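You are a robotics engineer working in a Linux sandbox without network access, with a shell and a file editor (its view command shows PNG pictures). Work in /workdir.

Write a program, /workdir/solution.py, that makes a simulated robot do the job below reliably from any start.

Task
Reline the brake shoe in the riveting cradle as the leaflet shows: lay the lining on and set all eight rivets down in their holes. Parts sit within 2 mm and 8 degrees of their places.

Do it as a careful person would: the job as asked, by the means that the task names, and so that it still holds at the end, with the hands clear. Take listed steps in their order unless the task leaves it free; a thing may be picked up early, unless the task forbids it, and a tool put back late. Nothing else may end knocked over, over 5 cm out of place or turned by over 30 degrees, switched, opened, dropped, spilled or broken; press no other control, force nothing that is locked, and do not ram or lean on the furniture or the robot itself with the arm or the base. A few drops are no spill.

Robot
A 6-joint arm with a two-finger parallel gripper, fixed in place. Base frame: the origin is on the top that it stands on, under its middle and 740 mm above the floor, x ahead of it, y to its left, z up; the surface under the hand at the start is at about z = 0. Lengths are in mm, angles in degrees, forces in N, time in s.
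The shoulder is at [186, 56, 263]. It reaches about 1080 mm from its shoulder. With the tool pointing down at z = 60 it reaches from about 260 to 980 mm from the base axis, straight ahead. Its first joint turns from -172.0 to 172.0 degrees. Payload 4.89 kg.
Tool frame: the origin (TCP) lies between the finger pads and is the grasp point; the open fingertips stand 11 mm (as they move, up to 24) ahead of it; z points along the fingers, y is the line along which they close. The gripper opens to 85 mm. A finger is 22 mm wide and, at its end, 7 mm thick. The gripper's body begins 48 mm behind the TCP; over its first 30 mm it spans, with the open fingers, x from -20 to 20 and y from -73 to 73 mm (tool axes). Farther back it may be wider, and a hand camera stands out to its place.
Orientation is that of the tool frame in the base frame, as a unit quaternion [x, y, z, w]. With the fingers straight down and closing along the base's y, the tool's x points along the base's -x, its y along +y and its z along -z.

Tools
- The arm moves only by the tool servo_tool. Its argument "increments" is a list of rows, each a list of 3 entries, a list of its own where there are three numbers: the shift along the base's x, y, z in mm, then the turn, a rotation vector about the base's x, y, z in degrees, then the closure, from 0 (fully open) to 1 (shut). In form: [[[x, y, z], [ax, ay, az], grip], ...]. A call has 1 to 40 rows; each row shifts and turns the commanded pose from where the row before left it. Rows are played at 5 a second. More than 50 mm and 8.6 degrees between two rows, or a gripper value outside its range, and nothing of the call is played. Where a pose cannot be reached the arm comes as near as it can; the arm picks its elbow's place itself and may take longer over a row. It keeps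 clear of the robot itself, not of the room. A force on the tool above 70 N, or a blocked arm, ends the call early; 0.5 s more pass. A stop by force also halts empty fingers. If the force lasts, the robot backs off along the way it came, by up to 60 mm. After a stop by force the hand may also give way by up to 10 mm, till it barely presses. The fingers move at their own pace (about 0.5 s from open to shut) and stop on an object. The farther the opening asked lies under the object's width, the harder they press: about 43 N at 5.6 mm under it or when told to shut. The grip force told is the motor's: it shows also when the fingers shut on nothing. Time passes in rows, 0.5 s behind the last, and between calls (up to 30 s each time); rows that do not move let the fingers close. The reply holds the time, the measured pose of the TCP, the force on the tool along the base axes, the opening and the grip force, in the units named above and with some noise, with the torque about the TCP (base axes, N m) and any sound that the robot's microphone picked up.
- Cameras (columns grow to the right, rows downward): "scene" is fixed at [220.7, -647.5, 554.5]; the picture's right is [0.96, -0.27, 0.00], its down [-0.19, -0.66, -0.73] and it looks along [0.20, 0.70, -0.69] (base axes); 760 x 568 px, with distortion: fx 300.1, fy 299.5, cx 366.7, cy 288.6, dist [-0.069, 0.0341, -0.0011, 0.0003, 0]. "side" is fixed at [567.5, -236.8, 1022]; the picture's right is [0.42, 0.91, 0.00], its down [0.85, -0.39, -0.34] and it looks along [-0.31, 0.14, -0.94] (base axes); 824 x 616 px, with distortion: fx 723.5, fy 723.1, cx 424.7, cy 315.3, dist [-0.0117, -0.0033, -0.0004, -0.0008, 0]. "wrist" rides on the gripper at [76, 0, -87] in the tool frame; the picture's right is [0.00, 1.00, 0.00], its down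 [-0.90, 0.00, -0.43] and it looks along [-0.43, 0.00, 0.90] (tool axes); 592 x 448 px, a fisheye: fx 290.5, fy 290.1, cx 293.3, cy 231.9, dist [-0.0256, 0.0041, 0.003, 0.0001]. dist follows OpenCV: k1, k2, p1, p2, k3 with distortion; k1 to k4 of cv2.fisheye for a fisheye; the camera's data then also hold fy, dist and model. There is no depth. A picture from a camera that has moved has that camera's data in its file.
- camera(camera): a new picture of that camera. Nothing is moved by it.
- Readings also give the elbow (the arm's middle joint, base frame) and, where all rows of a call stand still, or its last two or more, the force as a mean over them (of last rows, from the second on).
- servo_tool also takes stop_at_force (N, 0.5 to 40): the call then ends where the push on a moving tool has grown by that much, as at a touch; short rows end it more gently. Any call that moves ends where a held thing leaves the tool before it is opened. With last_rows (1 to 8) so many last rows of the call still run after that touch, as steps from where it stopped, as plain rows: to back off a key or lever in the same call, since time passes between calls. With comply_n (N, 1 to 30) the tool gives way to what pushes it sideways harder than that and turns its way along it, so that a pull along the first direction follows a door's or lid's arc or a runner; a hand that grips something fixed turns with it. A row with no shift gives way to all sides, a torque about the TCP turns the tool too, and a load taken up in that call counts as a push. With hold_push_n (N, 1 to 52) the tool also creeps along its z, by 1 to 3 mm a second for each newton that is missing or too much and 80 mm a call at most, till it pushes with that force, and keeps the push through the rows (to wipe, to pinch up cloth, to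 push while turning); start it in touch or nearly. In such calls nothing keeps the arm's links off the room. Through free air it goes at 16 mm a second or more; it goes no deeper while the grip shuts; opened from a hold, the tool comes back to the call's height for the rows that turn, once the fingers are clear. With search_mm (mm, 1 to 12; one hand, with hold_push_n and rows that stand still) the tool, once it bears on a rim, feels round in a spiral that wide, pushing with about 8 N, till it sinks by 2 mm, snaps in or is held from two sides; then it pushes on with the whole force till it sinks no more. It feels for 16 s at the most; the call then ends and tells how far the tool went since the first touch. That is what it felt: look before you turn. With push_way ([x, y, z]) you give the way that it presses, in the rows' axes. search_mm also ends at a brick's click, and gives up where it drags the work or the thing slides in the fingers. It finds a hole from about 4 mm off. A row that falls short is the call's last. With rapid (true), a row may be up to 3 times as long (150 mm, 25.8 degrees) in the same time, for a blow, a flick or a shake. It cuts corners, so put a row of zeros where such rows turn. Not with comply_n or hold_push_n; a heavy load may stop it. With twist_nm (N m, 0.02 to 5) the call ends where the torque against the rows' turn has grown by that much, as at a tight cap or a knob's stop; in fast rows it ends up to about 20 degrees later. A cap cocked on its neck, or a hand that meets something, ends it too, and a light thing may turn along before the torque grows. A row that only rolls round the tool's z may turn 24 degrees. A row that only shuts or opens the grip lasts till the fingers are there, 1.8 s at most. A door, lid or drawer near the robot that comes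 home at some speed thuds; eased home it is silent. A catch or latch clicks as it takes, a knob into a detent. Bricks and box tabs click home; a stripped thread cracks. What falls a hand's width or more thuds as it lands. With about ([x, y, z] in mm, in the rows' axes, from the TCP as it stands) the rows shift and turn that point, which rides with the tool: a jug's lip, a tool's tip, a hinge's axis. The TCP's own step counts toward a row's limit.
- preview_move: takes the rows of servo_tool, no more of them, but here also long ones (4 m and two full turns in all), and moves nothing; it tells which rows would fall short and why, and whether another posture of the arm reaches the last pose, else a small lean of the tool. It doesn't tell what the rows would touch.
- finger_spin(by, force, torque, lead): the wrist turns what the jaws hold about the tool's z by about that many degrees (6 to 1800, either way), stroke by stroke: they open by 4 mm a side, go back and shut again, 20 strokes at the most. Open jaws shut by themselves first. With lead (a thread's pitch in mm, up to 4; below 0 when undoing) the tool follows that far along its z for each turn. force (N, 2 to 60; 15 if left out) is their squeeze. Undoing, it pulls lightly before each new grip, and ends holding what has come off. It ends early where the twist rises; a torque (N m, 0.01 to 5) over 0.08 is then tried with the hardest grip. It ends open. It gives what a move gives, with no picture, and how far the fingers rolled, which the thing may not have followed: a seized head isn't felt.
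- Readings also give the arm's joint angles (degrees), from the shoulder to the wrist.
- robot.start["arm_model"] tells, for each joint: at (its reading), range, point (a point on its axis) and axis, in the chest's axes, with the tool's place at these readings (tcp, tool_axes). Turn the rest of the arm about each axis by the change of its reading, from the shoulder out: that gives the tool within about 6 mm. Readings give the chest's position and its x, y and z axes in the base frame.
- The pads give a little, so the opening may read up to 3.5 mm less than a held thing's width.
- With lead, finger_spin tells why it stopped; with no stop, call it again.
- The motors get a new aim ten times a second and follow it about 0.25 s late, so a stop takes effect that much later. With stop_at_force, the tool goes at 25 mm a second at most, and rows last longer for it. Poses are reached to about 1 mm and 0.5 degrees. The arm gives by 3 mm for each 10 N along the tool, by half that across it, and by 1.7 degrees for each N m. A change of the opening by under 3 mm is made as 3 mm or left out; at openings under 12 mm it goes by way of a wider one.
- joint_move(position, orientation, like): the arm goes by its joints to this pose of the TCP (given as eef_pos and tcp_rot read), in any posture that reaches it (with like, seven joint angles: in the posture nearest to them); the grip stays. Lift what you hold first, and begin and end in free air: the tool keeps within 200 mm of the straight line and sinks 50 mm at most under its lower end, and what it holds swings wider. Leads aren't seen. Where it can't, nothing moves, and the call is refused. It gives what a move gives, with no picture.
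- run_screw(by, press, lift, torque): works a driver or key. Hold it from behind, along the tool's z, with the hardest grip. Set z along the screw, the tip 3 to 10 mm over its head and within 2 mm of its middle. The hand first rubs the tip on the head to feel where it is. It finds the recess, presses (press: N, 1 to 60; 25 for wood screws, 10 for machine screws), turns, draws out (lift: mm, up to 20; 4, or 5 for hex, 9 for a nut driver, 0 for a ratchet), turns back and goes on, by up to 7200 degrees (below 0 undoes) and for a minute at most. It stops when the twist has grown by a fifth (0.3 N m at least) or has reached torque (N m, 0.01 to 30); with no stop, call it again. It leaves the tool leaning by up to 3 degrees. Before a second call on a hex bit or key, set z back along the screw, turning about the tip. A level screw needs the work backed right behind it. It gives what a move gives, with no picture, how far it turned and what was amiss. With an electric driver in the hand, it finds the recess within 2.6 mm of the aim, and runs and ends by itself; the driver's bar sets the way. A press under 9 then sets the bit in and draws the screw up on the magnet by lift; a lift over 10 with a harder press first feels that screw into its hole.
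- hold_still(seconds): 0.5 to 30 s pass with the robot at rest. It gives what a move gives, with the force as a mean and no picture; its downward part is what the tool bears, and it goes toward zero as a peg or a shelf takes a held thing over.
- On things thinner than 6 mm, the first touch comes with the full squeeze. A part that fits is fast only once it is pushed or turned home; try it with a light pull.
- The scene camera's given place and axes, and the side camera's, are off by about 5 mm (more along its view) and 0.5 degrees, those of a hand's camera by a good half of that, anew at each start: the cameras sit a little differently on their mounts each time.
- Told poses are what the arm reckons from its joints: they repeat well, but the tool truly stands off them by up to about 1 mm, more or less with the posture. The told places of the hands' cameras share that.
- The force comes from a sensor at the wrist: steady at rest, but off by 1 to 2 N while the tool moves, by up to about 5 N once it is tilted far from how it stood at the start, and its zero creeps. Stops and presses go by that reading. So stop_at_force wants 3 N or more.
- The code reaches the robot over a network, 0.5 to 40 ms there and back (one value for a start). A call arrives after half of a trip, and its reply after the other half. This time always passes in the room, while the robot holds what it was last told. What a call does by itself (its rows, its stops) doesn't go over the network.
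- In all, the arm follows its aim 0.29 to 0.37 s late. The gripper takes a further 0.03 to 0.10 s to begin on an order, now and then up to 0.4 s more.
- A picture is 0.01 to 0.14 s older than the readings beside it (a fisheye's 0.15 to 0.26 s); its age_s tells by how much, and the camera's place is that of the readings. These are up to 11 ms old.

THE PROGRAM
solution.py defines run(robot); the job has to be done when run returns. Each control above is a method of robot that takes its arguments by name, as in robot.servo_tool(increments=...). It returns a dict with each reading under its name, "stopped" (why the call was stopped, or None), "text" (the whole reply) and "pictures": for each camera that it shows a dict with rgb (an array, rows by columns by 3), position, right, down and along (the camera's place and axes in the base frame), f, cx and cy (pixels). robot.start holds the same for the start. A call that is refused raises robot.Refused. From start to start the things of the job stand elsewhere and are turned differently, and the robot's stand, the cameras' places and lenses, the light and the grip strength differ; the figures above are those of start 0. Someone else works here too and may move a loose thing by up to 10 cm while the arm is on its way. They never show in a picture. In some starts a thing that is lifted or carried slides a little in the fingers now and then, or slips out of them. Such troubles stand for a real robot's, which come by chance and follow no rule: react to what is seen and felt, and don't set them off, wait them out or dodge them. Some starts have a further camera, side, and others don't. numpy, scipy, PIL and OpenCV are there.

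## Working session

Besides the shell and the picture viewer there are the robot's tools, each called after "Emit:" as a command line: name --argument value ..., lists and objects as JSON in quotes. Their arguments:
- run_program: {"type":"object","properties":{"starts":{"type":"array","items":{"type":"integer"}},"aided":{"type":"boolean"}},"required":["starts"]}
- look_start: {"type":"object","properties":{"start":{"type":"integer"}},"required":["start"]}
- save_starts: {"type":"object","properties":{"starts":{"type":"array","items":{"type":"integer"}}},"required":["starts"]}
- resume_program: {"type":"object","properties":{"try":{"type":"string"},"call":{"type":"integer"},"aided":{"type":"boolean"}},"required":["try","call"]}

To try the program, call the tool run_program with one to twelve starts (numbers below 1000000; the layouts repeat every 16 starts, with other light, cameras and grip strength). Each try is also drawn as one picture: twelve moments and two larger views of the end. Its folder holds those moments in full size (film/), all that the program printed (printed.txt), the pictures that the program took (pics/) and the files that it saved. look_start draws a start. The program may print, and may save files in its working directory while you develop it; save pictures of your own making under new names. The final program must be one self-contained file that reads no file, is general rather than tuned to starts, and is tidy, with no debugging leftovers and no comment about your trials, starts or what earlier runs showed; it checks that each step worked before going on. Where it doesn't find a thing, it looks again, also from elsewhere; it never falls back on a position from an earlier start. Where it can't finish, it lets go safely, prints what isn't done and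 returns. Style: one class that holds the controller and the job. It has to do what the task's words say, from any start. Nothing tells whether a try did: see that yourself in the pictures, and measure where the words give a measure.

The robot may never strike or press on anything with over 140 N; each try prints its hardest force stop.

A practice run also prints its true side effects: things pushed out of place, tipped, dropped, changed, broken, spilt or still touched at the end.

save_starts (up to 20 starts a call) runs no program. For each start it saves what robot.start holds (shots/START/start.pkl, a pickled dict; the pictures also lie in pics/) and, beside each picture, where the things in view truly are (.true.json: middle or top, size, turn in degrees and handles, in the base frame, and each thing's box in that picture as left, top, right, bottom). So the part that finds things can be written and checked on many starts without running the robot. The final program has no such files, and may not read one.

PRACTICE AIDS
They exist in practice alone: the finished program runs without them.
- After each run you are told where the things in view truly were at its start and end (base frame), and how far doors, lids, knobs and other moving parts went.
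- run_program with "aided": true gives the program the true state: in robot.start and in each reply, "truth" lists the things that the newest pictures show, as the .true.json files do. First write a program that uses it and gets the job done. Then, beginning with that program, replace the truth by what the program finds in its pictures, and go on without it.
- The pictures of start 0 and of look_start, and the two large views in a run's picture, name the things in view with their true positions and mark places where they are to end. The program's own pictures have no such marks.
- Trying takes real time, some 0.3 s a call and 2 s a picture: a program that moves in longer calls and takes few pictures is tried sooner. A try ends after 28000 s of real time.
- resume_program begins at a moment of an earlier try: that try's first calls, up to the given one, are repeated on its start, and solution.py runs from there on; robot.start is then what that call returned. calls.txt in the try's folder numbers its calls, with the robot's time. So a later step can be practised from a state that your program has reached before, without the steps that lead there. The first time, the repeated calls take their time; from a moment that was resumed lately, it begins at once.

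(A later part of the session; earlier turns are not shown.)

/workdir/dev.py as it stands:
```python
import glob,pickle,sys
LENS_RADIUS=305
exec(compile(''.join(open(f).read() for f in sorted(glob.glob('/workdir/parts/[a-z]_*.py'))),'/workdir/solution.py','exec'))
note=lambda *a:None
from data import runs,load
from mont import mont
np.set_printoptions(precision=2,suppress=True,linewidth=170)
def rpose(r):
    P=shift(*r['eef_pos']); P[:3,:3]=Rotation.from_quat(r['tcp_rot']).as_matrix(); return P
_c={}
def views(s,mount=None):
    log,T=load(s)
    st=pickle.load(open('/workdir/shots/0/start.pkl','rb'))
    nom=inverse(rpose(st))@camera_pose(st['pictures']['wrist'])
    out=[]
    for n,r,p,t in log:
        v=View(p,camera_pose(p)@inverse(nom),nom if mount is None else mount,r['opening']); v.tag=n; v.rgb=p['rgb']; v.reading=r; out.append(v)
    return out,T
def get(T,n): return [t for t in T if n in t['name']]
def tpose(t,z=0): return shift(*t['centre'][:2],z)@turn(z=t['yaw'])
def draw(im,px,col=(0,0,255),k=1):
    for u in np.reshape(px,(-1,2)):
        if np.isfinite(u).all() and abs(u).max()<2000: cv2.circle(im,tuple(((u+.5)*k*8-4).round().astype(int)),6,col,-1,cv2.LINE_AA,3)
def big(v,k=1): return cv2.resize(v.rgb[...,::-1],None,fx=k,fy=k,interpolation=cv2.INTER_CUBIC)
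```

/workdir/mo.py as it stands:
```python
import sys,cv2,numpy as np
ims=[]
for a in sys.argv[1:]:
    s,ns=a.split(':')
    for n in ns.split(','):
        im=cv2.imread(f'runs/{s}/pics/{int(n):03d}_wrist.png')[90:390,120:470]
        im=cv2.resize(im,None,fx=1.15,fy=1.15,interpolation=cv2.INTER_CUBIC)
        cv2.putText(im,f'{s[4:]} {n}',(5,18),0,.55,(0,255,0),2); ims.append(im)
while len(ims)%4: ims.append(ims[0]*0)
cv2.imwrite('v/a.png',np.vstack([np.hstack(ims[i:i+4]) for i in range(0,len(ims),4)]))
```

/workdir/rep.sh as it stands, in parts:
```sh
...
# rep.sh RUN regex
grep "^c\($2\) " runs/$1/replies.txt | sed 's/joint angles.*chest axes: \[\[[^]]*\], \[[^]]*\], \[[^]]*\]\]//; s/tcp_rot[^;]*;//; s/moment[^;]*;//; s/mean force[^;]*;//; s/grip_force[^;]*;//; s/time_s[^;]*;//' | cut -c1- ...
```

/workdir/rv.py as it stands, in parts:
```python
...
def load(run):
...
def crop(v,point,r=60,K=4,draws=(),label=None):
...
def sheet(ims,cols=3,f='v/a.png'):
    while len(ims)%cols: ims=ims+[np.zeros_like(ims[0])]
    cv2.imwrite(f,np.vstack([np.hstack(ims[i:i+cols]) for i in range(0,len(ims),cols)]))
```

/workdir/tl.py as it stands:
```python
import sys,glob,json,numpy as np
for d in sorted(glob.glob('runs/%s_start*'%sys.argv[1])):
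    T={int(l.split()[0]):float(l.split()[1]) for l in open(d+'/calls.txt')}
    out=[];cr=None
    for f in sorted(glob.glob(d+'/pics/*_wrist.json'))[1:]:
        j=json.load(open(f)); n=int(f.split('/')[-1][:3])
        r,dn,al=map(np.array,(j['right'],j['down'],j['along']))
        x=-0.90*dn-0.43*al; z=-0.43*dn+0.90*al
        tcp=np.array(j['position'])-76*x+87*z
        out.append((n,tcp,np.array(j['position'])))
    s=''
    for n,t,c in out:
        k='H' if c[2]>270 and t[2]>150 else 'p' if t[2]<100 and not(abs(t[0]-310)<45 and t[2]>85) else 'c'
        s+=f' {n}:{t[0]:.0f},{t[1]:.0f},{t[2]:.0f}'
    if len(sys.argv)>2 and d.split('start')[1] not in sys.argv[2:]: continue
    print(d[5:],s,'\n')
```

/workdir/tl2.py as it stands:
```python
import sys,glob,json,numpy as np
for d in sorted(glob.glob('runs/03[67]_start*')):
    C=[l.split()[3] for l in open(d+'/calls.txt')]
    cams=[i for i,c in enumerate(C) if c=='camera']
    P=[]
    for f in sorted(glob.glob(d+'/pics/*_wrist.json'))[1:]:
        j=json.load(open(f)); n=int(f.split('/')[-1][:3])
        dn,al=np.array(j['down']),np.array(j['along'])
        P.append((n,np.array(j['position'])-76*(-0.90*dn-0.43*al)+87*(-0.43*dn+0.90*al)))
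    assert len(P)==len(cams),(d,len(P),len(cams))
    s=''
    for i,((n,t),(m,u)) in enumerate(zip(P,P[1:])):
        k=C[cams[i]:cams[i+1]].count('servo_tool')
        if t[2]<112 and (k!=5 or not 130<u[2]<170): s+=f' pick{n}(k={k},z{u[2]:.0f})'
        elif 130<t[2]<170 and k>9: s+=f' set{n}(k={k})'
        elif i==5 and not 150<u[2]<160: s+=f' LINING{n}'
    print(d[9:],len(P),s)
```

```bash
cd /workdir && grep -v "way refused\| push " runs/038_start82/notes.txt | cut -c1-175 | awk '/^572s/{f=1} f' | head -24; for c in 186 187 188 189 190 283 284 285 311 312 313; do grep "^c$c " runs/038_start82/replies.txt | sed 's/joint angles.*//; s/tcp_rot: \[[^]]*\]//; s/moment: \[[^]]*\]//' | cut -c1-270; done; python3 - <<'E'
import sys; sys.path.insert(0,'/workdir')
from rv import *
V,K=load('038_start82')
ims=[]
for i,p in ((40,(447,-231,8)),(67,(356,69,8)),(74,(387,80,8)),(81,(392,90,8))):
    ims.append(crop(V[i],p,r=50,K=3,label=i))
sheet(ims,4)
E
```

```text
572s c335 #82 pick [392.1 90.1 8.4] match 0.50 [0.8 -0.6 0.0] [0.0 -0.0 -8.1] cost 13.16 lean 0.00 hold 77.50 [-10.8 25.8 119.2 -35.0 -90.0 -92.2] True 15.00
572s c335 #82 TROUBLE a rivet is not as it was seen
579s c344 #85 rivets ((0.56 (394 87 8) 0.20))
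579s c344 #85 flip
612s c349 #86 pick [394.1 86.9 8.4] match 0.51 [-0.2 -0.2 0.0] [-0.0 -0.0 3.0] cost 13.58 lean 0.00 hold 77.50 [-11.2 7.1 149.7 156.8 90.0 -75.8] True 15.00
622s c356 #87 held 0.08 [-0.6 -0.0 -0.5] [0.0 -0.7 -0.0] cost 25.66 lean 0.74 [19.8 8.3 149.1 157.5 90.7 -102.1]
622s c356 #87 aside [309.1 228.8 39.4] 0.74 0.20
626s c358 #87 stopped: stopped in row 8: the force on the tool changed by as much as was aske | open 8.00 at (309.00 228.40 39.00)
629s c360 #87 TROUBLE a rivet had to be put down again
636s c369 #90 rivets ((0.64 (300 243 20) 0.20))
646s c372 #91 pick [299.8 243.0 20.4] match 0.76 [-0.2 0.5 0.0] [0.0 0.0 0.7] cost 25.12 lean 6.00 hold 83.50 [17.4 3.8 148.9 151.2 84.2 75.7] False 25.00
659s c379 #92 held 0.60 [0.2 -0.2 0.2] [-4.9 -1.0 0.9] cost 18.76 lean 57.88 [-17.0 22.5 150.8 172.0 147.9 -96.8]
659s c379 #92 set 7 depth 15.25 lining [-0.6 -0.3 0.1]
666s c384 #93 seat 7 seated (0.79 1.00 1.00 0.00)
677s c390 #95 seat 0 seated (0.70 1.00 1.00 0.00)
677s c390 #95 seat 1 seated (0.64 1.00 1.00 0.00)
677s c390 #95 seat 2 seated (0.71 1.00 1.00 0.00)
677s c390 #95 seat 3 seated (0.64 1.00 1.00 0.00)
677s c390 #95 seat 4 seated (0.80 1.00 1.00 0.00)
677s c390 #95 seat 5 seated (0.74 1.00 1.00 0.00)
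677s c390 #95 seat 6 seated (0.80 1.00 1.00 0.00)
677s c390 #95 seat 7 seated (0.74 1.00 1.00 0.00)
677s c390 #95 cpu 177.23
c186 servo_tool 6 [0.2 1.4 -16.1] {'stop_at_force': 8} | time_s: 307.2 ; eef_pos: [436.6, -227.7, 27.1] ;  ; force: [-0.1, 0.0, 0.2] ;  ; opening: 29.6 ; grip_force: 0.0 ; 
c187 servo_tool 4 [0.0 0.0 0.0] {} | time_s: 308.9 ; eef_pos: [436.5, -227.7, 27.0] ;  ; force: [0.4, 0.5, 0.5] ; mean force: [0.24, 0.38, 0.68] ;  ; opening: 22.8 ; grip_force: 34.7 ; 
c188 servo_tool 6 [0.0 0.0 35.0] {} | time_s: 310.7 ; eef_pos: [436.3, -227.5, 62.6] ;  ; force: [0.4, 0.9, -0.4] ;  ; opening: 22.8 ; grip_force: 34.9 ; 
c189 preview_move 19 [-135.5 367.8 -21.8] {} | every row is in reach
c190 servo_tool 19 [-135.5 367.8 18.2] {} | time_s: 314.7 ; eef_pos: [367.2, 81.3, 86.3] ;  ; force: [0.4, 0.2, -0.4] ;  ; opening: 0.0 ; grip_force: 28.3 ; 
c283 servo_tool 5 [0.8 0.0 -15.6] {'stop_at_force': 8} | time_s: 472.7 ; eef_pos: [363.6, 61.7, 28.0] ;  ; force: [0.1, 0.3, 1.1] ;  ; opening: 30.0 ; grip_force: 0.0 ; 
c284 servo_tool 4 [0.0 0.0 0.0] {} | time_s: 474.3 ; eef_pos: [363.7, 61.7, 29.5] ;  ; force: [-0.4, 0.6, 5.6] ; mean force: [-0.44, 0.53, 4.87] ;  ; opening: 22.0 ; grip_force: 35.0 ; 
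c285 servo_tool 6 [0.0 0.0 35.0] {} | time_s: 476.1 ; eef_pos: [363.2, 62.1, 62.5] ;  ; force: [-0.3, 0.3, -0.6] ;  ; opening: 2.5 ; grip_force: 29.0 ; 
c311 servo_tool 6 [0.5 -0.1 -16.1] {'stop_at_force': 8} | time_s: 528.5 ; eef_pos: [389.6, 64.9, 27.2] ;  ; force: [0.0, 0.5, 1.1] ;  ; opening: 30.0 ; grip_force: 0.1 ; 
c312 servo_tool 4 [0.0 0.0 0.0] {} | time_s: 530.1 ; eef_pos: [389.3, 64.9, 27.9] ;  ; force: [0.0, 0.6, 3.2] ; mean force: [0.14, 0.76, 2.96] ;  ; opening: 22.0 ; grip_force: 35.5 ; 
c313 servo_tool 6 [0.0 0.0 35.0] {} | time_s: 531.1 ; eef_pos: [389.4, 65.0, 44.6] ;  ; force: [-0.1, 0.8, 0.1] ;  ; opening: 0.0 ; grip_force: 28.3 ; 
```

View /workdir/v/a.png

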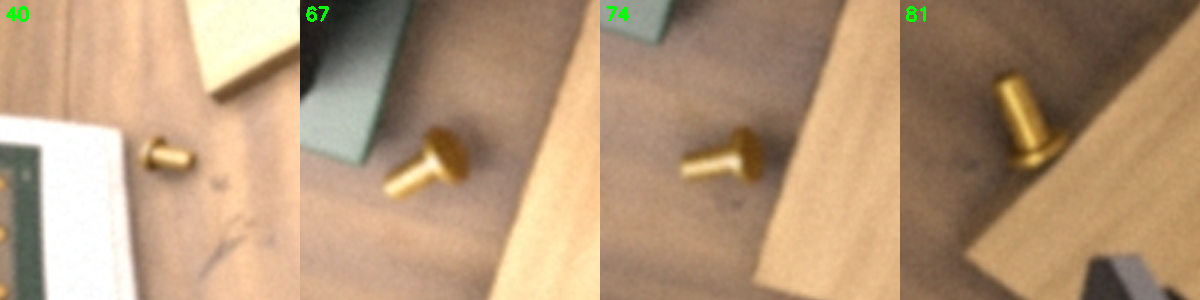

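```bash
cd /workdir && cat > t23.py <<'E'
import glob,re,collections
H=collections.defaultdict(list)
for d in sorted(glob.glob('runs/02[5-9]_*')+glob.glob('runs/03[0-58]_*')):
    try: L=open(d+'/notes.txt').read().split('\n')
    except OSError: continue
    for i,l in enumerate(L):
        m=re.search(r' pick .*lean (\S+) hold (\S+) .* True (\S+)$',l)
        if not m: continue
        out='?'
        for x in L[i+1:i+9]:
            if 'DROP' in x: out='forced';break
            if ' aside ' in x or ' set ' in x: out='ok';break
            if 'TROUBLE' in x: out=x.split('TROUBLE ')[1][:22];break
        if out.startswith('a rivet is not as') or out=='forced': continue
        H[float(m[3])].append((out,d[5:],float(m[1]),float(m[2])))
for k in sorted(H): print(k,collections.Counter(o[0] for o in H[k]))
for k in sorted(H):
    if k>26: print([ (o[0][:10],o[1],o[2],o[3]) for o in H[k]])
E
python3 t23.py
```

```text
15.0 Counter({'ok': 20, 'the part is not betwee': 4, 'a part slipped out of ': 2})
21.0 Counter({'ok': 26, 'the fingers met someth': 18, 'a part slipped out of ': 5, 'stopped in row 4: the ': 1, 'the arm finds no free ': 1, 'the part is not betwee': 1})
24.0 Counter({'ok': 2})
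27.0 Counter({'the fingers met someth': 2, 'the arm fell short of ': 2, 'ok': 2, 'a part slipped out of ': 1})
30.0 Counter({'ok': 30, 'a part slipped out of ': 7, 'the fingers met someth': 4, 'stopped in row 4: the ': 2, 'the arm fell short of ': 2, 'the part is not betwee': 1})
[('the finger', '025_start10', 12.0, 83.67), ('the arm fe', '025_start10', 0.0, 77.5), ('the arm fe', '025_start11', 0.0, 77.5), ('a part sli', '025_start11', 0.0, 77.5), ('ok', '025_start2', 0.0, 77.5), ('the finger', '026_start0', 12.0, 85.87), ('ok', '030_start7', 0.0, 83.65)]
[('the finger', '025_start10', 0.0, 72.04), ('ok', '025_start10', 12.0, 83.67), ('ok', '025_start14', 0.0, 77.5), ('ok', '025_start4', 0.0, 77.5), ('ok', '025_start4', 0.0, 77.5), ('the finger', '025_start8', 12.0, 83.67), ('ok', '025_start8', 48.0, 81.67), ('stopped in', '025_start8', 12.0, 83.67), ('stopped in', '025_start8', 0.0, 77.5), ('ok', '025_start8', 0.0, 77.5), ('the finger', '026_start0', 0.0, 77.5), ('ok', '026_start0', 0.0, 77.5), ('ok', '026_start11', 36.0, 96.8), ('ok', '026_start11', 0.0, 77.5), ('ok', '026_start13', 0.0, 82.76), ('ok', '026_start9', 0.0, 77.5), ('ok', '027_start36', 0.0, 77.5), ('ok', '028_start50', 0.0, 77.5), ('ok', '029_start15', 0.0, 77.5), ('a part sli', '029_start2', 0.0, 77.5), ('ok', '029_start3', 0.0, 77.5), ('ok', '029_start6', 0.0, 77.5), ('the arm fe', '029_start6', 0.0, 77.5), ('ok', '029_start6', 12.0, 100.67), ('ok', '029_start6', 0.0, 77.5), ('a part sli', '029_start6', 0.0, 77.5), ('ok', '030_start0', 0.0, 77.5), ('ok', '030_start1', 0.0, 77.5), ('ok', '030_start12', 0.0, 77.5), ('ok', '030_start12', 0.0, 80.44), ('ok', '030_start14', 0.0, 77.5), ('a part sli', '030_start27', 0.0, 77.5), ('ok', '030_start27', 0.0, 77.5), ('ok', '030_start5', 0.0, 77.5), ('ok', '030_start6',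 0.0, 77.5), ('the part i', '030_start6', 0.0, 77.5), ('ok', '030_start6', 0.0, 77.5), ('ok', '031_start14', 0.0, 77.5), ('a part sli', '034_start1', 12.0, 77.78), ('the arm fe', '034_start1', 0.0, 77.5), ('ok', '034_start1', 0.0, 77.5), ('the finger', '035_start5', 12.0, 83.67), ('ok', '035_start5', 12.0, 77.78), ('a part sli', '038_start82', 0.0, 77.5), ('a part sli', '038_start82', 0.0, 77.5), ('a part sli', '038_start82', 0.0, 77.5)]
```

```bash
cd /workdir && python3 final.py solution.py && python3 -m py_compile solution.py && diff final_v1.py solution.py; cp solution.py final_v2.py; cp -r parts parts_v8
```

```text
1822 lines
54,55c54,55
< PECKS = 1.7 * np.array([(0, 0), (1, 0), (-1, 0), (0, 1), (0, -1),
<                         (1, 1), (-1, -1), (1, -1), (-1, 1)])
---
> PECKS = 1.3 * np.array([(0, 0), (-1, 0), (-0.5, -0.87), (0.5, -0.87),
>                         (1, 0), (0.5, 0.87), (-0.5, 0.87)])
```

Emit:
run_program --starts '[92,93,94,95,96,97,98,99,100,101,102,103]'

```text
start 92: the program ran to its end; ended at 302 s after 192 calls; force stops 0; side effects: none; picture: runs/039_start92/film.png
truly, at the start (base frame, mm): new brake lining middle [295.0, 185.0, 32.0], turned -90.0 degrees; brass rivet middle [179.0, -344.0, 10.0], turned 88.0 degrees; brass rivet middle [391.0, -350.0, 22.0], turned 92.0 degrees; brass rivet middle [198.0, -278.0, 10.0], turned -95.0 degrees; brass rivet middle [353.0, -327.0, 22.0], turned -89.0 degrees; brass rivet middle [197.0, -477.0, 10.0], turned -114.0 degrees; brass rivet middle [354.0, -373.0, 22.0], turned -89.0 degrees; brass rivet middle [265.0, -277.0, 22.0], turned -92.0 degrees; brass rivet middle [429.0, -300.0, 22.0], turned -13.0 degrees; rivet board middle [348.0, -350.0, 10.0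], turned -89.0 degrees; relining leaflet middle [582.0, -84.0, 133.0], turned -90.0 degrees; riveting cradle middle [310.0, -75.0, 49.0], turned -90.0 degrees
truly, at the end (base frame, mm): new brake lining middle [310.0, -75.0, 89.0], turned -90.0 degrees; brass rivet middle [325.0, -1.0, 76.0], turned 149.0 degrees; brass rivet middle [294.0, -149.0, 76.0], turned 77.0 degrees; brass rivet middle [294.0, -100.0, 92.0], turned -62.0 degrees; brass rivet middle [326.0, -100.0, 92.0], turned -55.0 degrees; brass rivet middle [294.0, -49.0, 92.0], turned -73.0 degrees; brass rivet middle [326.0, -149.0, 76.0], turned -102.0 degrees; brass rivet middle [326.0, -49.0, 92.0], turned -61.0 degrees; brass rivet middle [294.0, -1.0, 76.0], turned 11.0 degrees; riveting cradle middle [310.0, -75.0, 49.0], turned -90.0 degrees; relining leaflet middle [582.0, -84.0, 133.0], turned -90.0 degrees; rivet board middle [348.0, -350.0, 10.0], turned -89.0 degrees; lining board middle [315.0, 185.0, 6.0], turned -90.0 degrees

start 93: the program ran to its end; ended at 318 s after 205 calls; force stops 0; side effects: none; picture: runs/039_start93/film.png
truly, at the start (base frame, mm): new brake lining middle [289.0, 286.0, 32.0], turned -88.0 degrees; brass rivet middle [233.0, -239.0, 22.0], turned -115.0 degrees; brass rivet middle [399.0, -71.0, 10.0], turned 22.0 degrees; brass rivet middle [189.0, -294.0, 10.0], turned -157.0 degrees; brass rivet middle [320.0, -212.0, 22.0], turned -90.0 degrees; brass rivet middle [225.0, -106.0, 10.0], turned 37.0 degrees; brass rivet middle [320.0, -258.0, 22.0], turned -90.0 degrees; brass rivet middle [213.0, -33.0, 10.0], turned -143.0 degrees; brass rivet middle [357.0, -378.0, 10.0], turned 98.0 degrees; relining leaflet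 middle [575.0, 20.0, 133.0], turned -91.0 degrees; lining board middle [309.0, 287.0, 6.0], turned -88.0 degrees; riveting cradle middle [310.0, 25.0, 49.0], turned -90.0 degrees
truly, at the end (base frame, mm): new brake lining middle [310.0, 25.0, 89.0], turned -90.0 degrees; brass rivet middle [326.0, 99.0, 76.0], turned -75.0 degrees; brass rivet middle [294.0, 0.0, 92.0], turned 10.0 degrees; brass rivet middle [325.0, -49.0, 77.0], turned -149.0 degrees; brass rivet middle [294.0, 99.0, 76.0], turned 10.0 degrees; brass rivet middle [326.0, 0.0, 92.0], turned 27.0 degrees; brass rivet middle [294.0, -49.0, 77.0], turned -92.0 degrees; brass rivet middle [326.0, 51.0, 92.0], turned 146.0 degrees; brass rivet middle [294.0, 51.0, 92.0], turned 170.0 degrees; riveting cradle middle [310.0, 25.0, 49.0], turned -90.0 degrees; rivet board middle [315.0, -235.0, 10.0], turned -90.0 degrees; relining leaflet middle [575.0, 20.0, 133.0], turned -91.0 degrees; lining board middle [309.0, 287.0, 6.0], turned -88.0 degrees

start 94: the program ran to its end; ended at 289 s after 194 calls; force stops 0; side effects: none; picture: runs/039_start94/film.png
truly, at the start (base frame, mm): new brake lining middle [305.0, 297.0, 32.0], turned -93.0 degrees; brass rivet middle [227.0, -44.0, 10.0], turned -122.0 degrees; brass rivet middle [399.0, -30.0, 10.0], turned -152.0 degrees; brass rivet middle [266.0, -126.0, 10.0], turned 65.0 degrees; brass rivet middle [331.0, -224.0, 22.0], turned -99.0 degrees; brass rivet middle [213.0, -327.0, 22.0], turned -169.0 degrees; brass rivet middle [324.0, -270.0, 22.0], turned -99.0 degrees; brass rivet middle [254.0, -217.0, 22.0], turned 172.0 degrees; brass rivet middle [360.0, -274.0, 22.0], turned -25.0 degrees; rivet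 board middle [322.0, -246.0, 10.0], turned -99.0 degrees
truly, at the end (base frame, mm): new brake lining middle [309.0, 25.0, 89.0], turned -90.0 degrees; brass rivet middle [326.0, 51.0, 92.0], turned 169.0 degrees; brass rivet middle [294.0, -1.0, 92.0], turned 170.0 degrees; brass rivet middle [326.0, -1.0, 92.0], turned 58.0 degrees; brass rivet middle [294.0, 99.0, 76.0], turned -53.0 degrees; brass rivet middle [294.0, 50.0, 92.0], turned -124.0 degrees; brass rivet middle [294.0, -49.0, 77.0], turned -102.0 degrees; brass rivet middle [325.0, 99.0, 76.0], turned -126.0 degrees; brass rivet middle [326.0, -49.0, 76.0], turned -34.0 degrees; riveting cradle middle [310.0, 25.0, 49.0], turned -90.0 degrees; relining leaflet middle [569.0, 38.0, 133.0], turned -93.0 degrees; rivet board middle [322.0, -246.0, 10.0], turned -99.0 degrees; lining board middle [325.0, 296.0, 6.0], turned -93.0 degrees

start 95: the program ran to its end; ended at 323 s after 202 calls; force stops 0; side effects: none; picture: runs/039_start95/film.png
truly, at the start (base frame, mm): new brake lining middle [291.0, 215.0, 32.0], turned -94.0 degrees; brass rivet middle [219.0, -109.0, 10.0], turned 0.0 degrees; brass rivet middle [416.0, -166.0, 10.0], turned -67.0 degrees; brass rivet middle [221.0, -339.0, 22.0], turned 175.0 degrees; brass rivet middle [320.0, -312.0, 22.0], turned -90.0 degrees; brass rivet middle [220.0, -425.0, 22.0], turned 171.0 degrees; brass rivet middle [320.0, -358.0, 22.0], turned -90.0 degrees; brass rivet middle [217.0, -462.0, 10.0], turned 46.0 degrees; brass rivet middle [356.0, -224.0, 10.0], turned 10.0 degrees; relining leaflet middle [548.0, -82.0, 133.0], turned -89.0 degrees; riveting cradle middle [310.0, -75.0, 49.0], turned -90.0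 degrees
truly, at the end (base frame, mm): new brake lining middle [310.0, -75.0, 89.0], turned -90.0 degrees; brass rivet middle [326.0, -49.0, 92.0], turned 94.0 degrees; brass rivet middle [294.0, -100.0, 92.0], turned -101.0 degrees; brass rivet middle [326.0, -1.0, 76.0], turned -52.0 degrees; brass rivet middle [294.0, -1.0, 76.0], turned -54.0 degrees; brass rivet middle [326.0, -149.0, 76.0], turned 170.0 degrees; brass rivet middle [294.0, -149.0, 77.0], turned -89.0 degrees; brass rivet middle [294.0, -49.0, 92.0], turned 148.0 degrees; brass rivet middle [325.0, -100.0, 92.0], turned 11.0 degrees; riveting cradle middle [310.0, -75.0, 49.0], turned -90.0 degrees; relining leaflet middle [548.0, -82.0, 133.0], turned -89.0 degrees; rivet board middle [315.0, -335.0, 10.0], turned -90.0 degrees; lining board middle [311.0, 213.0, 6.0], turned -94.0 degrees; new pad board middle [220.0, -330.0, -163.0], turned -90.0 degrees

start 96: the program ran to its end; ended at 400 s after 250 calls; force stops 0; side effects: none; picture: runs/039_start96/film.png
truly, at the start (base frame, mm): new brake lining middle [286.0, 213.0, 32.0], turned -98.0 degrees; brass rivet middle [225.0, -30.0, 10.0], turned -107.0 degrees; brass rivet middle [396.0, -188.0, 10.0], turned 53.0 degrees; brass rivet middle [281.0, -229.0, 22.0], turned -98.0 degrees; brass rivet middle [348.0, -305.0, 22.0], turned -90.0 degrees; brass rivet middle [167.0, -301.0, 10.0], turned -59.0 degrees; brass rivet middle [348.0, -351.0, 22.0], turned -90.0 degrees; brass rivet middle [252.0, -377.0, 22.0], turned -80.0 degrees; brass rivet middle [427.0, -420.0, 22.0], turned 135.0 degrees; relining leaflet middle [571.0, -56.0, 133.0], turned -92.0 degrees; riveting cradle middle [310.0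, -75.0, 49.0], turned -90.0 degrees; lining board middle [306.0, 210.0, 6.0], turned -98.0 degrees
truly, at the end (base frame, mm): new brake lining middle [309.0, -75.0, 89.0], turned -90.0 degrees; brass rivet middle [325.0, -50.0, 92.0], turned -55.0 degrees; brass rivet middle [294.0, -101.0, 92.0], turned 31.0 degrees; brass rivet middle [325.0, -101.0, 92.0], turned -99.0 degrees; brass rivet middle [294.0, -149.0, 76.0], turned -127.0 degrees; brass rivet middle [294.0, -1.0, 76.0], turned 10.0 degrees; brass rivet middle [325.0, -149.0, 76.0], turned -131.0 degrees; brass rivet middle [294.0, -49.0, 92.0], turned -79.0 degrees; brass rivet middle [325.0, -1.0, 76.0], turned -170.0 degrees; riveting cradle middle [310.0, -75.0, 49.0], turned -90.0 degrees; rivet board middle [343.0, -327.0, 10.0], turned -90.0 degrees; relining leaflet middle [571.0, -56.0, 133.0], turned -92.0 degrees; lining board middle [306.0, 210.0, 6.0], turned -98.0 degrees

start 97: the program ran to its end; ended at 499 s after 306 calls; force stops 0; side effects: none; picture: runs/039_start97/film.png
truly, at the start (base frame, mm): new brake lining middle [305.0, 244.0, 32.0], turned -83.0 degrees; brass rivet middle [226.0, -244.0, 22.0], turned -47.0 degrees; brass rivet middle [419.0, 35.0, 10.0], turned -69.0 degrees; brass rivet middle [260.0, -400.0, 22.0], turned -161.0 degrees; brass rivet middle [330.0, -275.0, 22.0], turned -81.0 degrees; brass rivet middle [209.0, -93.0, 10.0], turned 3.0 degrees; brass rivet middle [337.0, -320.0, 22.0], turned -81.0 degrees; brass rivet middle [185.0, -226.0, 10.0], turned 51.0 degrees; brass rivet middle [375.0, -288.0, 22.0], turned -79.0 degrees; relining leaflet middle [569.0, -15.0, 133.0], turned -93.0 degrees; lining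 board middle [325.0, 246.0, 6.0], turned -83.0 degrees; riveting cradle middle [310.0, -25.0, 49.0], turned -90.0 degrees
truly, at the end (base frame, mm): new brake lining middle [310.0, -24.0, 89.0], turned -90.0 degrees; brass rivet middle [326.0, 49.0, 76.0], turned 68.0 degrees; brass rivet middle [326.0, 1.0, 92.0], turned -79.0 degrees; brass rivet middle [294.0, 1.0, 92.0], turned -169.0 degrees; brass rivet middle [326.0, -50.0, 92.0], turned -56.0 degrees; brass rivet middle [294.0, -50.0, 92.0], turned 52.0 degrees; brass rivet middle [326.0, -98.0, 77.0], turned -2.0 degrees; brass rivet middle [294.0, 49.0, 76.0], turned -169.0 degrees; brass rivet middle [295.0, -99.0, 77.0], turned -127.0 degrees; riveting cradle middle [310.0, -25.0, 49.0], turned -90.0 degrees; relining leaflet middle [569.0, -15.0, 133.0], turned -93.0 degrees; rivet board middle [329.0, -298.0, 10.0], turned -81.0 degrees; lining board middle [325.0, 246.0, 6.0], turned -83.0 degrees

start 98: the program ran to its end; ended at 376 s after 238 calls; force stops 0; side effects: none; picture: runs/039_start98/film.png
truly, at the start (base frame, mm): new brake lining middle [302.0, 198.0, 32.0], turned -88.0 degrees; brass rivet middle [212.0, -173.0, 10.0], turned -43.0 degrees; brass rivet middle [419.0, -26.0, 10.0], turned -26.0 degrees; brass rivet middle [169.0, -348.0, 10.0], turned -131.0 degrees; brass rivet middle [328.0, -327.0, 22.0], turned -86.0 degrees; brass rivet middle [258.0, -469.0, 10.0], turned -105.0 degrees; brass rivet middle [332.0, -373.0, 22.0], turned -86.0 degrees; brass rivet middle [238.0, -395.0, 22.0], turned 20.0 degrees; brass rivet middle [393.0, -188.0, 10.0], turned -117.0 degrees; rivet board middle [325.0, -351.0, 10.0], turned -86.0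 degrees; riveting cradle middle [310.0, -75.0, 49.0], turned -90.0 degrees
truly, at the end (base frame, mm): new brake lining middle [310.0, -74.0, 89.0], turned -90.0 degrees; brass rivet middle [294.0, -100.0, 92.0], turned -34.0 degrees; brass rivet middle [295.0, -1.0, 76.0], turned -167.0 degrees; brass rivet middle [326.0, -1.0, 76.0], turned -127.0 degrees; brass rivet middle [326.0, -100.0, 92.0], turned -82.0 degrees; brass rivet middle [295.0, -49.0, 92.0], turned -12.0 degrees; brass rivet middle [294.0, -149.0, 77.0], turned -77.0 degrees; brass rivet middle [326.0, -149.0, 77.0], turned 10.0 degrees; brass rivet middle [326.0, -49.0, 92.0], turned -120.0 degrees; riveting cradle middle [310.0, -75.0, 49.0], turned -90.0 degrees; relining leaflet middle [560.0, -48.0, 133.0], turned -90.0 degrees; rivet board middle [325.0, -351.0, 10.0], turned -86.0 degrees; lining board middle [321.0, 198.0, 6.0], turned -88.0 degrees

start 99: the program ran to its end; ended at 414 s after 260 calls; force stops 0; side effects: none; picture: runs/039_start99/film.png
truly, at the start (base frame, mm): new brake lining middle [293.0, 307.0, 32.0], turned -98.0 degrees; brass rivet middle [256.0, -127.0, 6.0], turned 170.0 degrees; brass rivet middle [392.0, 155.0, 10.0], turned -168.0 degrees; brass rivet middle [224.0, -53.0, 10.0], turned 32.0 degrees; brass rivet middle [332.0, -217.0, 22.0], turned -90.0 degrees; brass rivet middle [168.0, -317.0, 10.0], turned 104.0 degrees; brass rivet middle [332.0, -263.0, 22.0], turned -90.0 degrees; brass rivet middle [252.0, -345.0, 10.0], turned -135.0 degrees; brass rivet middle [409.0, -174.0, 22.0], turned 101.0 degrees; rivet board middle [327.0, -240.0, 10.0], turned -90.0 degrees
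truly, at the end (base frame, mm): new brake lining middle [310.0, 25.0, 89.0], turned -90.0 degrees; brass rivet middle [326.0, -49.0, 77.0], turned -55.0 degrees; brass rivet middle [326.0, 51.0, 92.0], turned 169.0 degrees; brass rivet middle [294.0, 0.0, 92.0], turned 124.0 degrees; brass rivet middle [294.0, 99.0, 76.0], turned -31.0 degrees; brass rivet middle [294.0, -49.0, 77.0], turned 102.0 degrees; brass rivet middle [326.0, 99.0, 76.0], turned -32.0 degrees; brass rivet middle [294.0, 51.0, 92.0], turned -103.0 degrees; brass rivet middle [326.0, 0.0, 92.0], turned 101.0 degrees; riveting cradle middle [310.0, 25.0, 49.0], turned -90.0 degrees; relining leaflet middle [552.0, 62.0, 133.0], turned -89.0 degrees; rivet board middle [327.0, -241.0, 10.0], turned -90.0 degrees; lining board middle [312.0, 304.0, 6.0], turned -98.0 degrees

start 100: the program ran to its end; ended at 453 s after 284 calls; force stops 0; side effects: none; picture: runs/039_start100/film.png
truly, at the start (base frame, mm): new brake lining middle [287.0, 291.0, 32.0], turned -91.0 degrees; brass rivet middle [263.0, -330.0, 22.0], turned 175.0 degrees; brass rivet middle [399.0, -258.0, 22.0], turned 79.0 degrees; brass rivet middle [183.0, -297.0, 10.0], turned 118.0 degrees; brass rivet middle [342.0, -212.0, 22.0], turned -93.0 degrees; brass rivet middle [190.0, -222.0, 10.0], turned -162.0 degrees; brass rivet middle [340.0, -258.0, 22.0], turned -93.0 degrees; brass rivet middle [292.0, -378.0, 10.0], turned -53.0 degrees; brass rivet middle [414.0, -350.0, 6.0], turned 8.0 degrees
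truly, at the end (base frame, mm): new brake lining middle [309.0, 26.0, 89.0], turned -90.0 degrees; brass rivet middle [325.0, -49.0, 77.0], turned 150.0 degrees; brass rivet middle [294.0, 99.0, 76.0], turned 146.0 degrees; brass rivet middle [325.0, 99.0, 76.0], turned -53.0 degrees; brass rivet middle [325.0, 51.0, 92.0], turned -56.0 degrees; brass rivet middle [294.0, 0.0, 92.0], turned -102.0 degrees; brass rivet middle [325.0, 0.0, 92.0], turned -100.0 degrees; brass rivet middle [294.0, 51.0, 92.0], turned -12.0 degrees; brass rivet middle [294.0, -49.0, 77.0], turned -10.0 degrees; riveting cradle middle [310.0, 25.0, 49.0], turned -90.0 degrees; relining leaflet middle [562.0, 49.0, 133.0], turned -88.0 degrees; rivet board middle [336.0, -235.0, 10.0], turned -93.0 degrees; lining board middle [307.0, 290.0, 6.0], turned -91.0 degrees

start 101: the program ran to its end; ended at 326 s after 212 calls; force stops 0; side effects: none; picture: runs/039_start101/film.png
truly, at the start (base frame, mm): new brake lining middle [294.0, 209.0, 32.0], turned -91.0 degrees; brass rivet middle [212.0, -205.0, 10.0], turned -178.0 degrees; brass rivet middle [403.0, -9.0, 10.0], turned 104.0 degrees; brass rivet middle [238.0, -446.0, 6.0], turned 68.0 degrees; brass rivet middle [320.0, -312.0, 22.0], turned -90.0 degrees; brass rivet middle [286.0, -293.0, 22.0], turned 132.0 degrees; brass rivet middle [320.0, -358.0, 22.0], turned -90.0 degrees; brass rivet middle [179.0, -419.0, 10.0], turned 23.0 degrees; brass rivet middle [347.0, -442.0, 10.0], turned 125.0 degrees; rivet board middle [315.0, -335.0, 10.0], turned -90.0 degrees; riveting cradle middle [310.0, -75.0, 49.0], turned -90.0 degrees; relining leaflet middle [575.0, -107.0, 133.0], turned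 -91.0 degrees
truly, at the end (base frame, mm): new brake lining middle [310.0, -75.0, 89.0], turned -90.0 degrees; brass rivet middle [294.0, -100.0, 92.0], turned -178.0 degrees; brass rivet middle [326.0, -49.0, 92.0], turned 80.0 degrees; brass rivet middle [326.0, -149.0, 76.0], turned 31.0 degrees; brass rivet middle [294.0, -1.0, 76.0], turned -46.0 degrees; brass rivet middle [326.0, -100.0, 92.0], turned 169.0 degrees; brass rivet middle [326.0, -1.0, 76.0], turned -53.0 degrees; brass rivet middle [294.0, -149.0, 76.0], turned 31.0 degrees; brass rivet middle [294.0, -49.0, 92.0], turned 124.0 degrees; riveting cradle middle [310.0, -75.0, 49.0], turned -90.0 degrees; rivet board middle [315.0, -334.0, 10.0], turned -90.0 degrees; relining leaflet middle [575.0, -107.0, 133.0], turned -91.0 degrees; lining board middle [314.0, 209.0, 6.0], turned -91.0 degrees

start 102: the program ran to its end; ended at 298 s after 192 calls; force stops 0; side effects: none; picture: runs/039_start102/film.png
truly, at the start (base frame, mm): new brake lining middle [299.0, 197.0, 32.0], turned -90.0 degrees; brass rivet middle [224.0, -109.0, 10.0], turned 146.0 degrees; brass rivet middle [406.0, -443.0, 10.0], turned -170.0 degrees; brass rivet middle [210.0, -212.0, 10.0], turned 100.0 degrees; brass rivet middle [320.0, -312.0, 22.0], turned -90.0 degrees; brass rivet middle [304.0, -230.0, 10.0], turned -151.0 degrees; brass rivet middle [320.0, -358.0, 22.0], turned -90.0 degrees; brass rivet middle [303.0, -430.0, 22.0], turned -108.0 degrees; brass rivet middle [404.0, -158.0, 10.0], turned 147.0 degrees; relining leaflet middle [570.0, -42.0, 133.0], turned -93.0 degrees; riveting cradle middle [310.0, -75.0, 49.0], turned -90.0 degrees; rivet board middle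 [315.0, -335.0, 10.0], turned -90.0 degrees
truly, at the end (base frame, mm): new brake lining middle [310.0, -75.0, 89.0], turned -90.0 degrees; brass rivet middle [326.0, -49.0, 92.0], turned 146.0 degrees; brass rivet middle [326.0, -149.0, 76.0], turned -169.0 degrees; brass rivet middle [294.0, -1.0, 76.0], turned -149.0 degrees; brass rivet middle [326.0, -1.0, 76.0], turned -10.0 degrees; brass rivet middle [326.0, -101.0, 92.0], turned -140.0 degrees; brass rivet middle [294.0, -149.0, 76.0], turned -87.0 degrees; brass rivet middle [294.0, -49.0, 92.0], turned -103.0 degrees; brass rivet middle [294.0, -101.0, 92.0], turned 125.0 degrees; riveting cradle middle [310.0, -75.0, 49.0], turned -90.0 degrees; rivet board middle [315.0, -335.0, 10.0], turned -90.0 degrees; relining leaflet middle [570.0, -42.0, 133.0], turned -93.0 degrees; lining board middle [319.0, 197.0, 6.0], turned -90.0 degrees

start 103: the program ran to its end; ended at 500 s after 308 calls; force stops 0; side effects: none; picture: runs/039_start103/film.png
truly, at the start (base frame, mm): new brake lining middle [295.0, 285.0, 32.0], turned -90.0 degrees; brass rivet middle [272.0, -127.0, 10.0], turned 100.0 degrees; brass rivet middle [400.0, -289.0, 22.0], turned 124.0 degrees; brass rivet middle [225.0, -319.0, 22.0], turned 106.0 degrees; brass rivet middle [320.0, -212.0, 22.0], turned -90.0 degrees; brass rivet middle [192.0, -290.0, 10.0], turned 15.0 degrees; brass rivet middle [320.0, -258.0, 22.0], turned -90.0 degrees; brass rivet middle [217.0, -216.0, 22.0], turned -145.0 degrees; brass rivet middle [394.0, -18.0, 10.0], turned 151.0 degrees; rivet board middle [315.0, -235.0, 10.0], turned -90.0 degrees; relining leaflet middle [557.0, 12.0, 133.0], turned -84.0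 degrees
truly, at the end (base frame, mm): new brake lining middle [311.0, 25.0, 89.0], turned -90.0 degrees; brass rivet middle [295.0, 0.0, 92.0], turned 101.0 degrees; brass rivet middle [295.0, -49.0, 76.0], turned 127.0 degrees; brass rivet middle [326.0, -49.0, 76.0], turned 126.0 degrees; brass rivet middle [326.0, 0.0, 92.0], turned -90.0 degrees; brass rivet middle [295.0, 51.0, 92.0], turned -124.0 degrees; brass rivet middle [295.0, 99.0, 76.0], turned -31.0 degrees; brass rivet middle [326.0, 99.0, 76.0], turned -102.0 degrees; brass rivet middle [326.0, 51.0, 92.0], turned 148.0 degrees; riveting cradle middle [310.0, 25.0, 49.0], turned -90.0 degrees; relining leaflet middle [557.0, 12.0, 133.0], turned -84.0 degrees; rivet board middle [313.0, -235.0, 10.0], turned -90.0 degrees; lining board middle [315.0, 285.0, 6.0], turned -90.0 degrees
```

```bash
cd /workdir && cat runs/039_start*/printed.txt | wc -c; sed -i 's#runs/03\[67\]_start#runs/039_start#' tl2.py && python3 tl2.py; python3 tl.py 039 96 97 98 99 100 103 | sed 's/ 4:400.* 7[67]:[-0-9,]*//; s/ 5:[34].* 7[67]:[-0-9,]*//'
```

```text
0
start100 64  pick187(k=6,z128) pick205(k=4,z128) set241(k=10) pick259(k=4,z127) pick275(k=5,z81) pick282(k=1,z81) pick285(k=5,z128)
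start101 46 
start102 42 
start103 70  pick81(k=6,z126) pick176(k=4,z126) pick192(k=6,z139) pick247(k=4,z126) pick263(k=4,z126) pick279(k=4,z126) pick295(k=5,z82) pick302(k=5,z126) set327(k=12)
start92 42 
start93 42  set91(k=16)
start94 42 
start95 42  set90(k=14)
start96 52  pick173(k=6,z125) pick193(k=5,z80) pick201(k=1,z79) pick204(k=5,z125) set229(k=14)
start97 68  LINING25 pick163(k=6,z202) pick215(k=6,z127) pick235(k=6,z126) pick254(k=5,z79) pick262(k=5,z126)
start98 53  pick99(k=6,z122) pick171(k=5,z80) pick179(k=1,z80) pick182(k=1,z80) pick185(k=5,z122)
start99 55  set90(k=10) pick167(k=4,z121) pick181(k=1,z108) pick235(k=5,z82) pick243(k=5,z121) set273(k=14)
039_start100  82:291,-379,95 91:293,61,160 97:294,63,162 100:339,-212,108 109:325,61,159 114:327,62,163 118:187,-222,95 126:293,-10,160 132:295,-10,164 135:337,-258,107 143:325,-10,160 149:326,-11,164 152:396,-259,108 160:293,130,138 166:295,131,140 170:180,-297,96 178:325,130,138 183:326,131,140 187:260,-330,107 195:245,-376,128 199:246,-302,119 202:353,-313,128 205:255,-305,96 212:303,-298,128 215:239,-335,119 218:251,-283,128 221:407,-335,128 224:419,-312,119 230:392,-344,127 233:414,-366,83 241:306,-64,136 252:306,-65,140 256:259,-116,191 259:257,-313,96 265:207,-315,127 268:259,-332,127 271:183,-307,128 275:254,-299,94 282:290,238,81 285:291,236,81 293:286,247,128 296:310,237,127 299:270,274,119 302:285,246,96 310:329,-57,137 315:331,-60,140 319:313,12,204 322:280,-1,205 

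039_start103  4:400,0,380 8:368,-253,331 11:382,16,331 15:395,266,331 19:365,22,204 25:295,285,139 35:309,24,156 44:309,10,202 48:280,3,202 52:299,311,205 59:395,170,205 62:300,50,204 65:394,-70,204 69:299,-179,204 72:395,-279,204 75:300,-379,205 81:225,-321,108 91:228,-343,126 94:239,-294,118 97:151,-322,127 101:195,-291,96 109:296,60,160 113:295,57,160 118:293,60,164 122:393,-19,95 130:326,60,159 136:325,62,163 139:271,-128,96 147:295,-11,159 153:293,-12,163 156:321,-213,109 164:327,-11,160 167:328,-10,161 173:327,-10,163 176:238,-306,96 183:278,-342,126 186:213,-306,119 189:261,-291,126 192:313,-258,105 202:297,130,139 205:292,121,142 211:291,121,145 214:217,-216,108 222:328,130,137 227:327,130,141 230:399,-290,108 238:296,-78,137 243:293,-80,140 247:242,-301,96 253:276,-343,126 256:211,-307,119 259:259,-292,126 263:252,-297,95 269:237,-331,126 272:223,-278,119 275:331,-291,126 279:244,-286,95 285:273,-266,126 288:276,-339,126 291:211,-303,118 295:238,-302,96 302:296,240,82 310:270,230,126 313:267,239,118 316:330,151,125 319:294,246,95 327:328,-56,137 340:330,-60,141 344:278,53,201 347:280,4,201 

039_start96  4:399,1,379 8:386,-346,331 11:385,-76,330 15:386,173,330 19:369,-76,201 26:284,213,139 36:309,-74,156 44:308,-92,201 48:276,-96,201 52:304,213,203 59:398,73,202 62:303,-47,202 65:398,-167,202 69:304,-277,202 72:399,-377,202 75:304,-477,202 81:252,-378,107 90:293,-40,159 96:294,-38,164 100:230,-28,95 108:324,-41,161 113:325,-39,165 117:394,-188,95 125:293,-111,159 131:291,-111,163 134:280,-230,108 142:324,-111,159 148:324,-112,163 151:166,-302,95 159:293,29,137 169:294,31,141 173:426,-420,107 182:471,-285,125 186:478,-327,117 189:440,-292,124 193:459,-331,82 201:283,161,80 204:280,158,79 211:272,172,125 214:294,150,118 218:260,185,125 221:281,183,94 229:324,12,139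 245:326,14,143 250:347,-304,108 258:293,-178,137 263:291,-180,140 266:346,-350,107 274:325,-178,137 279:323,-179,140 282:307,-92,201 286:275,-95,201 

039_start97  4:399,-0,379 8:378,-294,331 11:378,-25,331 15:378,226,331 19:361,-25,204 25:303,245,138 40:381,-295,245 43:342,-25,245 47:411,105,245 50:362,244,245 55:305,244,138 65:309,-26,156 76:281,0,203 79:281,-50,202 83:296,265,205 90:391,125,205 93:297,6,204 96:391,-115,205 99:296,-225,204 103:391,-325,204 106:296,-425,205 112:259,-400,107 120:296,12,159 126:296,13,163 129:419,35,95 137:328,11,158 143:327,12,164 146:215,-91,95 154:295,-62,161 159:295,-62,165 163:224,-245,107 173:328,-144,202 176:276,-129,194 179:340,-91,202 183:328,-274,107 190:327,-59,159 196:323,-60,163 199:183,-225,95 207:295,79,136 212:295,83,140 215:335,-320,108 225:395,-157,127 228:422,-173,127 231:382,-209,119 235:412,-208,95 244:390,-134,126 247:374,-105,118 250:331,-204,127 254:335,-179,82 262:313,191,79 269:314,175,126 272:326,172,117 275:286,209,125 281:305,194,94 288:327,59,136 294:327,61,140 297:375,-289,108 304:296,-129,137 309:296,-131,141 313:353,-228,127 316:380,-243,127 319:368,-266,118 322:370,-222,95 330:337,-110,137 335:337,-112,140 338:292,-163,190 341:313,-37,203 344:282,-50,202 

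039_start98  5:399,0,380 8:383,-342,331 12:382,-72,331 15:382,178,331 19:368,-75,199 26:300,198,139 36:310,-74,157 44:309,-92,197 48:276,-97,197 52:302,215,199 59:397,75,200 62:303,-45,199 65:398,-165,199 69:304,-276,199 72:398,-375,199 75:304,-475,199 81:259,-468,95 90:296,-38,159 96:294,-38,163 99:418,-25,95 109:381,12,122 112:396,-36,122 116:408,-47,115 119:391,-188,96 127:326,-39,159 133:324,-39,162 136:211,-173,95 144:296,-110,159 150:299,-111,162 153:328,-328,107 161:327,-111,159 167:326,-113,162 171:399,-96,82 179:295,163,80 182:297,164,80 185:295,208,80 193:323,185,122 196:258,209,114 199:303,172,122 203:294,193,97 211:295,12,139 216:295,13,142 219:168,-345,97 227:326,31,138 232:326,33,138 238:329,-371,109 245:295,-177,139 251:293,-182,140 254:237,-394,110 261:326,-178,139 267:325,-179,140 270:308,-91,200 273:275,-96,201 

039_start99  4:399,0,379 8:382,-250,331 11:382,20,331 15:382,270,330 18:366,24,199 24:292,306,138 34:310,25,156 45:311,9,197 48:280,2,197 52:301,314,199 59:396,174,199 62:302,55,199 65:397,-66,199 69:303,-176,199 72:398,-275,199 75:303,-376,199 81:254,-345,95 90:297,62,159 103:294,64,162 106:391,156,95 114:328,62,159 120:328,64,162 123:233,-54,95 132:296,-9,161 137:295,-10,164 141:409,-173,108 149:328,-8,159 154:327,-9,163 157:255,-119,121 161:223,-151,121 164:290,-147,114 167:260,-109,83 174:280,-131,121 177:279,-104,121 181:242,-164,96 184:331,-218,108 192:295,129,137 197:293,132,140 200:330,-264,107 208:326,130,137 214:327,132,141 217:167,-318,95 225:295,-78,137 230:292,-81,140 235:257,-117,84 243:286,263,82 250:263,250,121 254:260,262,114 257:327,199,122 260:286,261,96 268:327,-56,137 273:334,-56,136 289:334,-57,140 293:311,10,197 296:280,2,197 
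```

```bash
cd /workdir && python3 mo.py 039_start103:81,91,176,192,247,263,279,295 039_start100:187,205,259,275 039_start97:25,55,173,235
```

```text
(no output)
```

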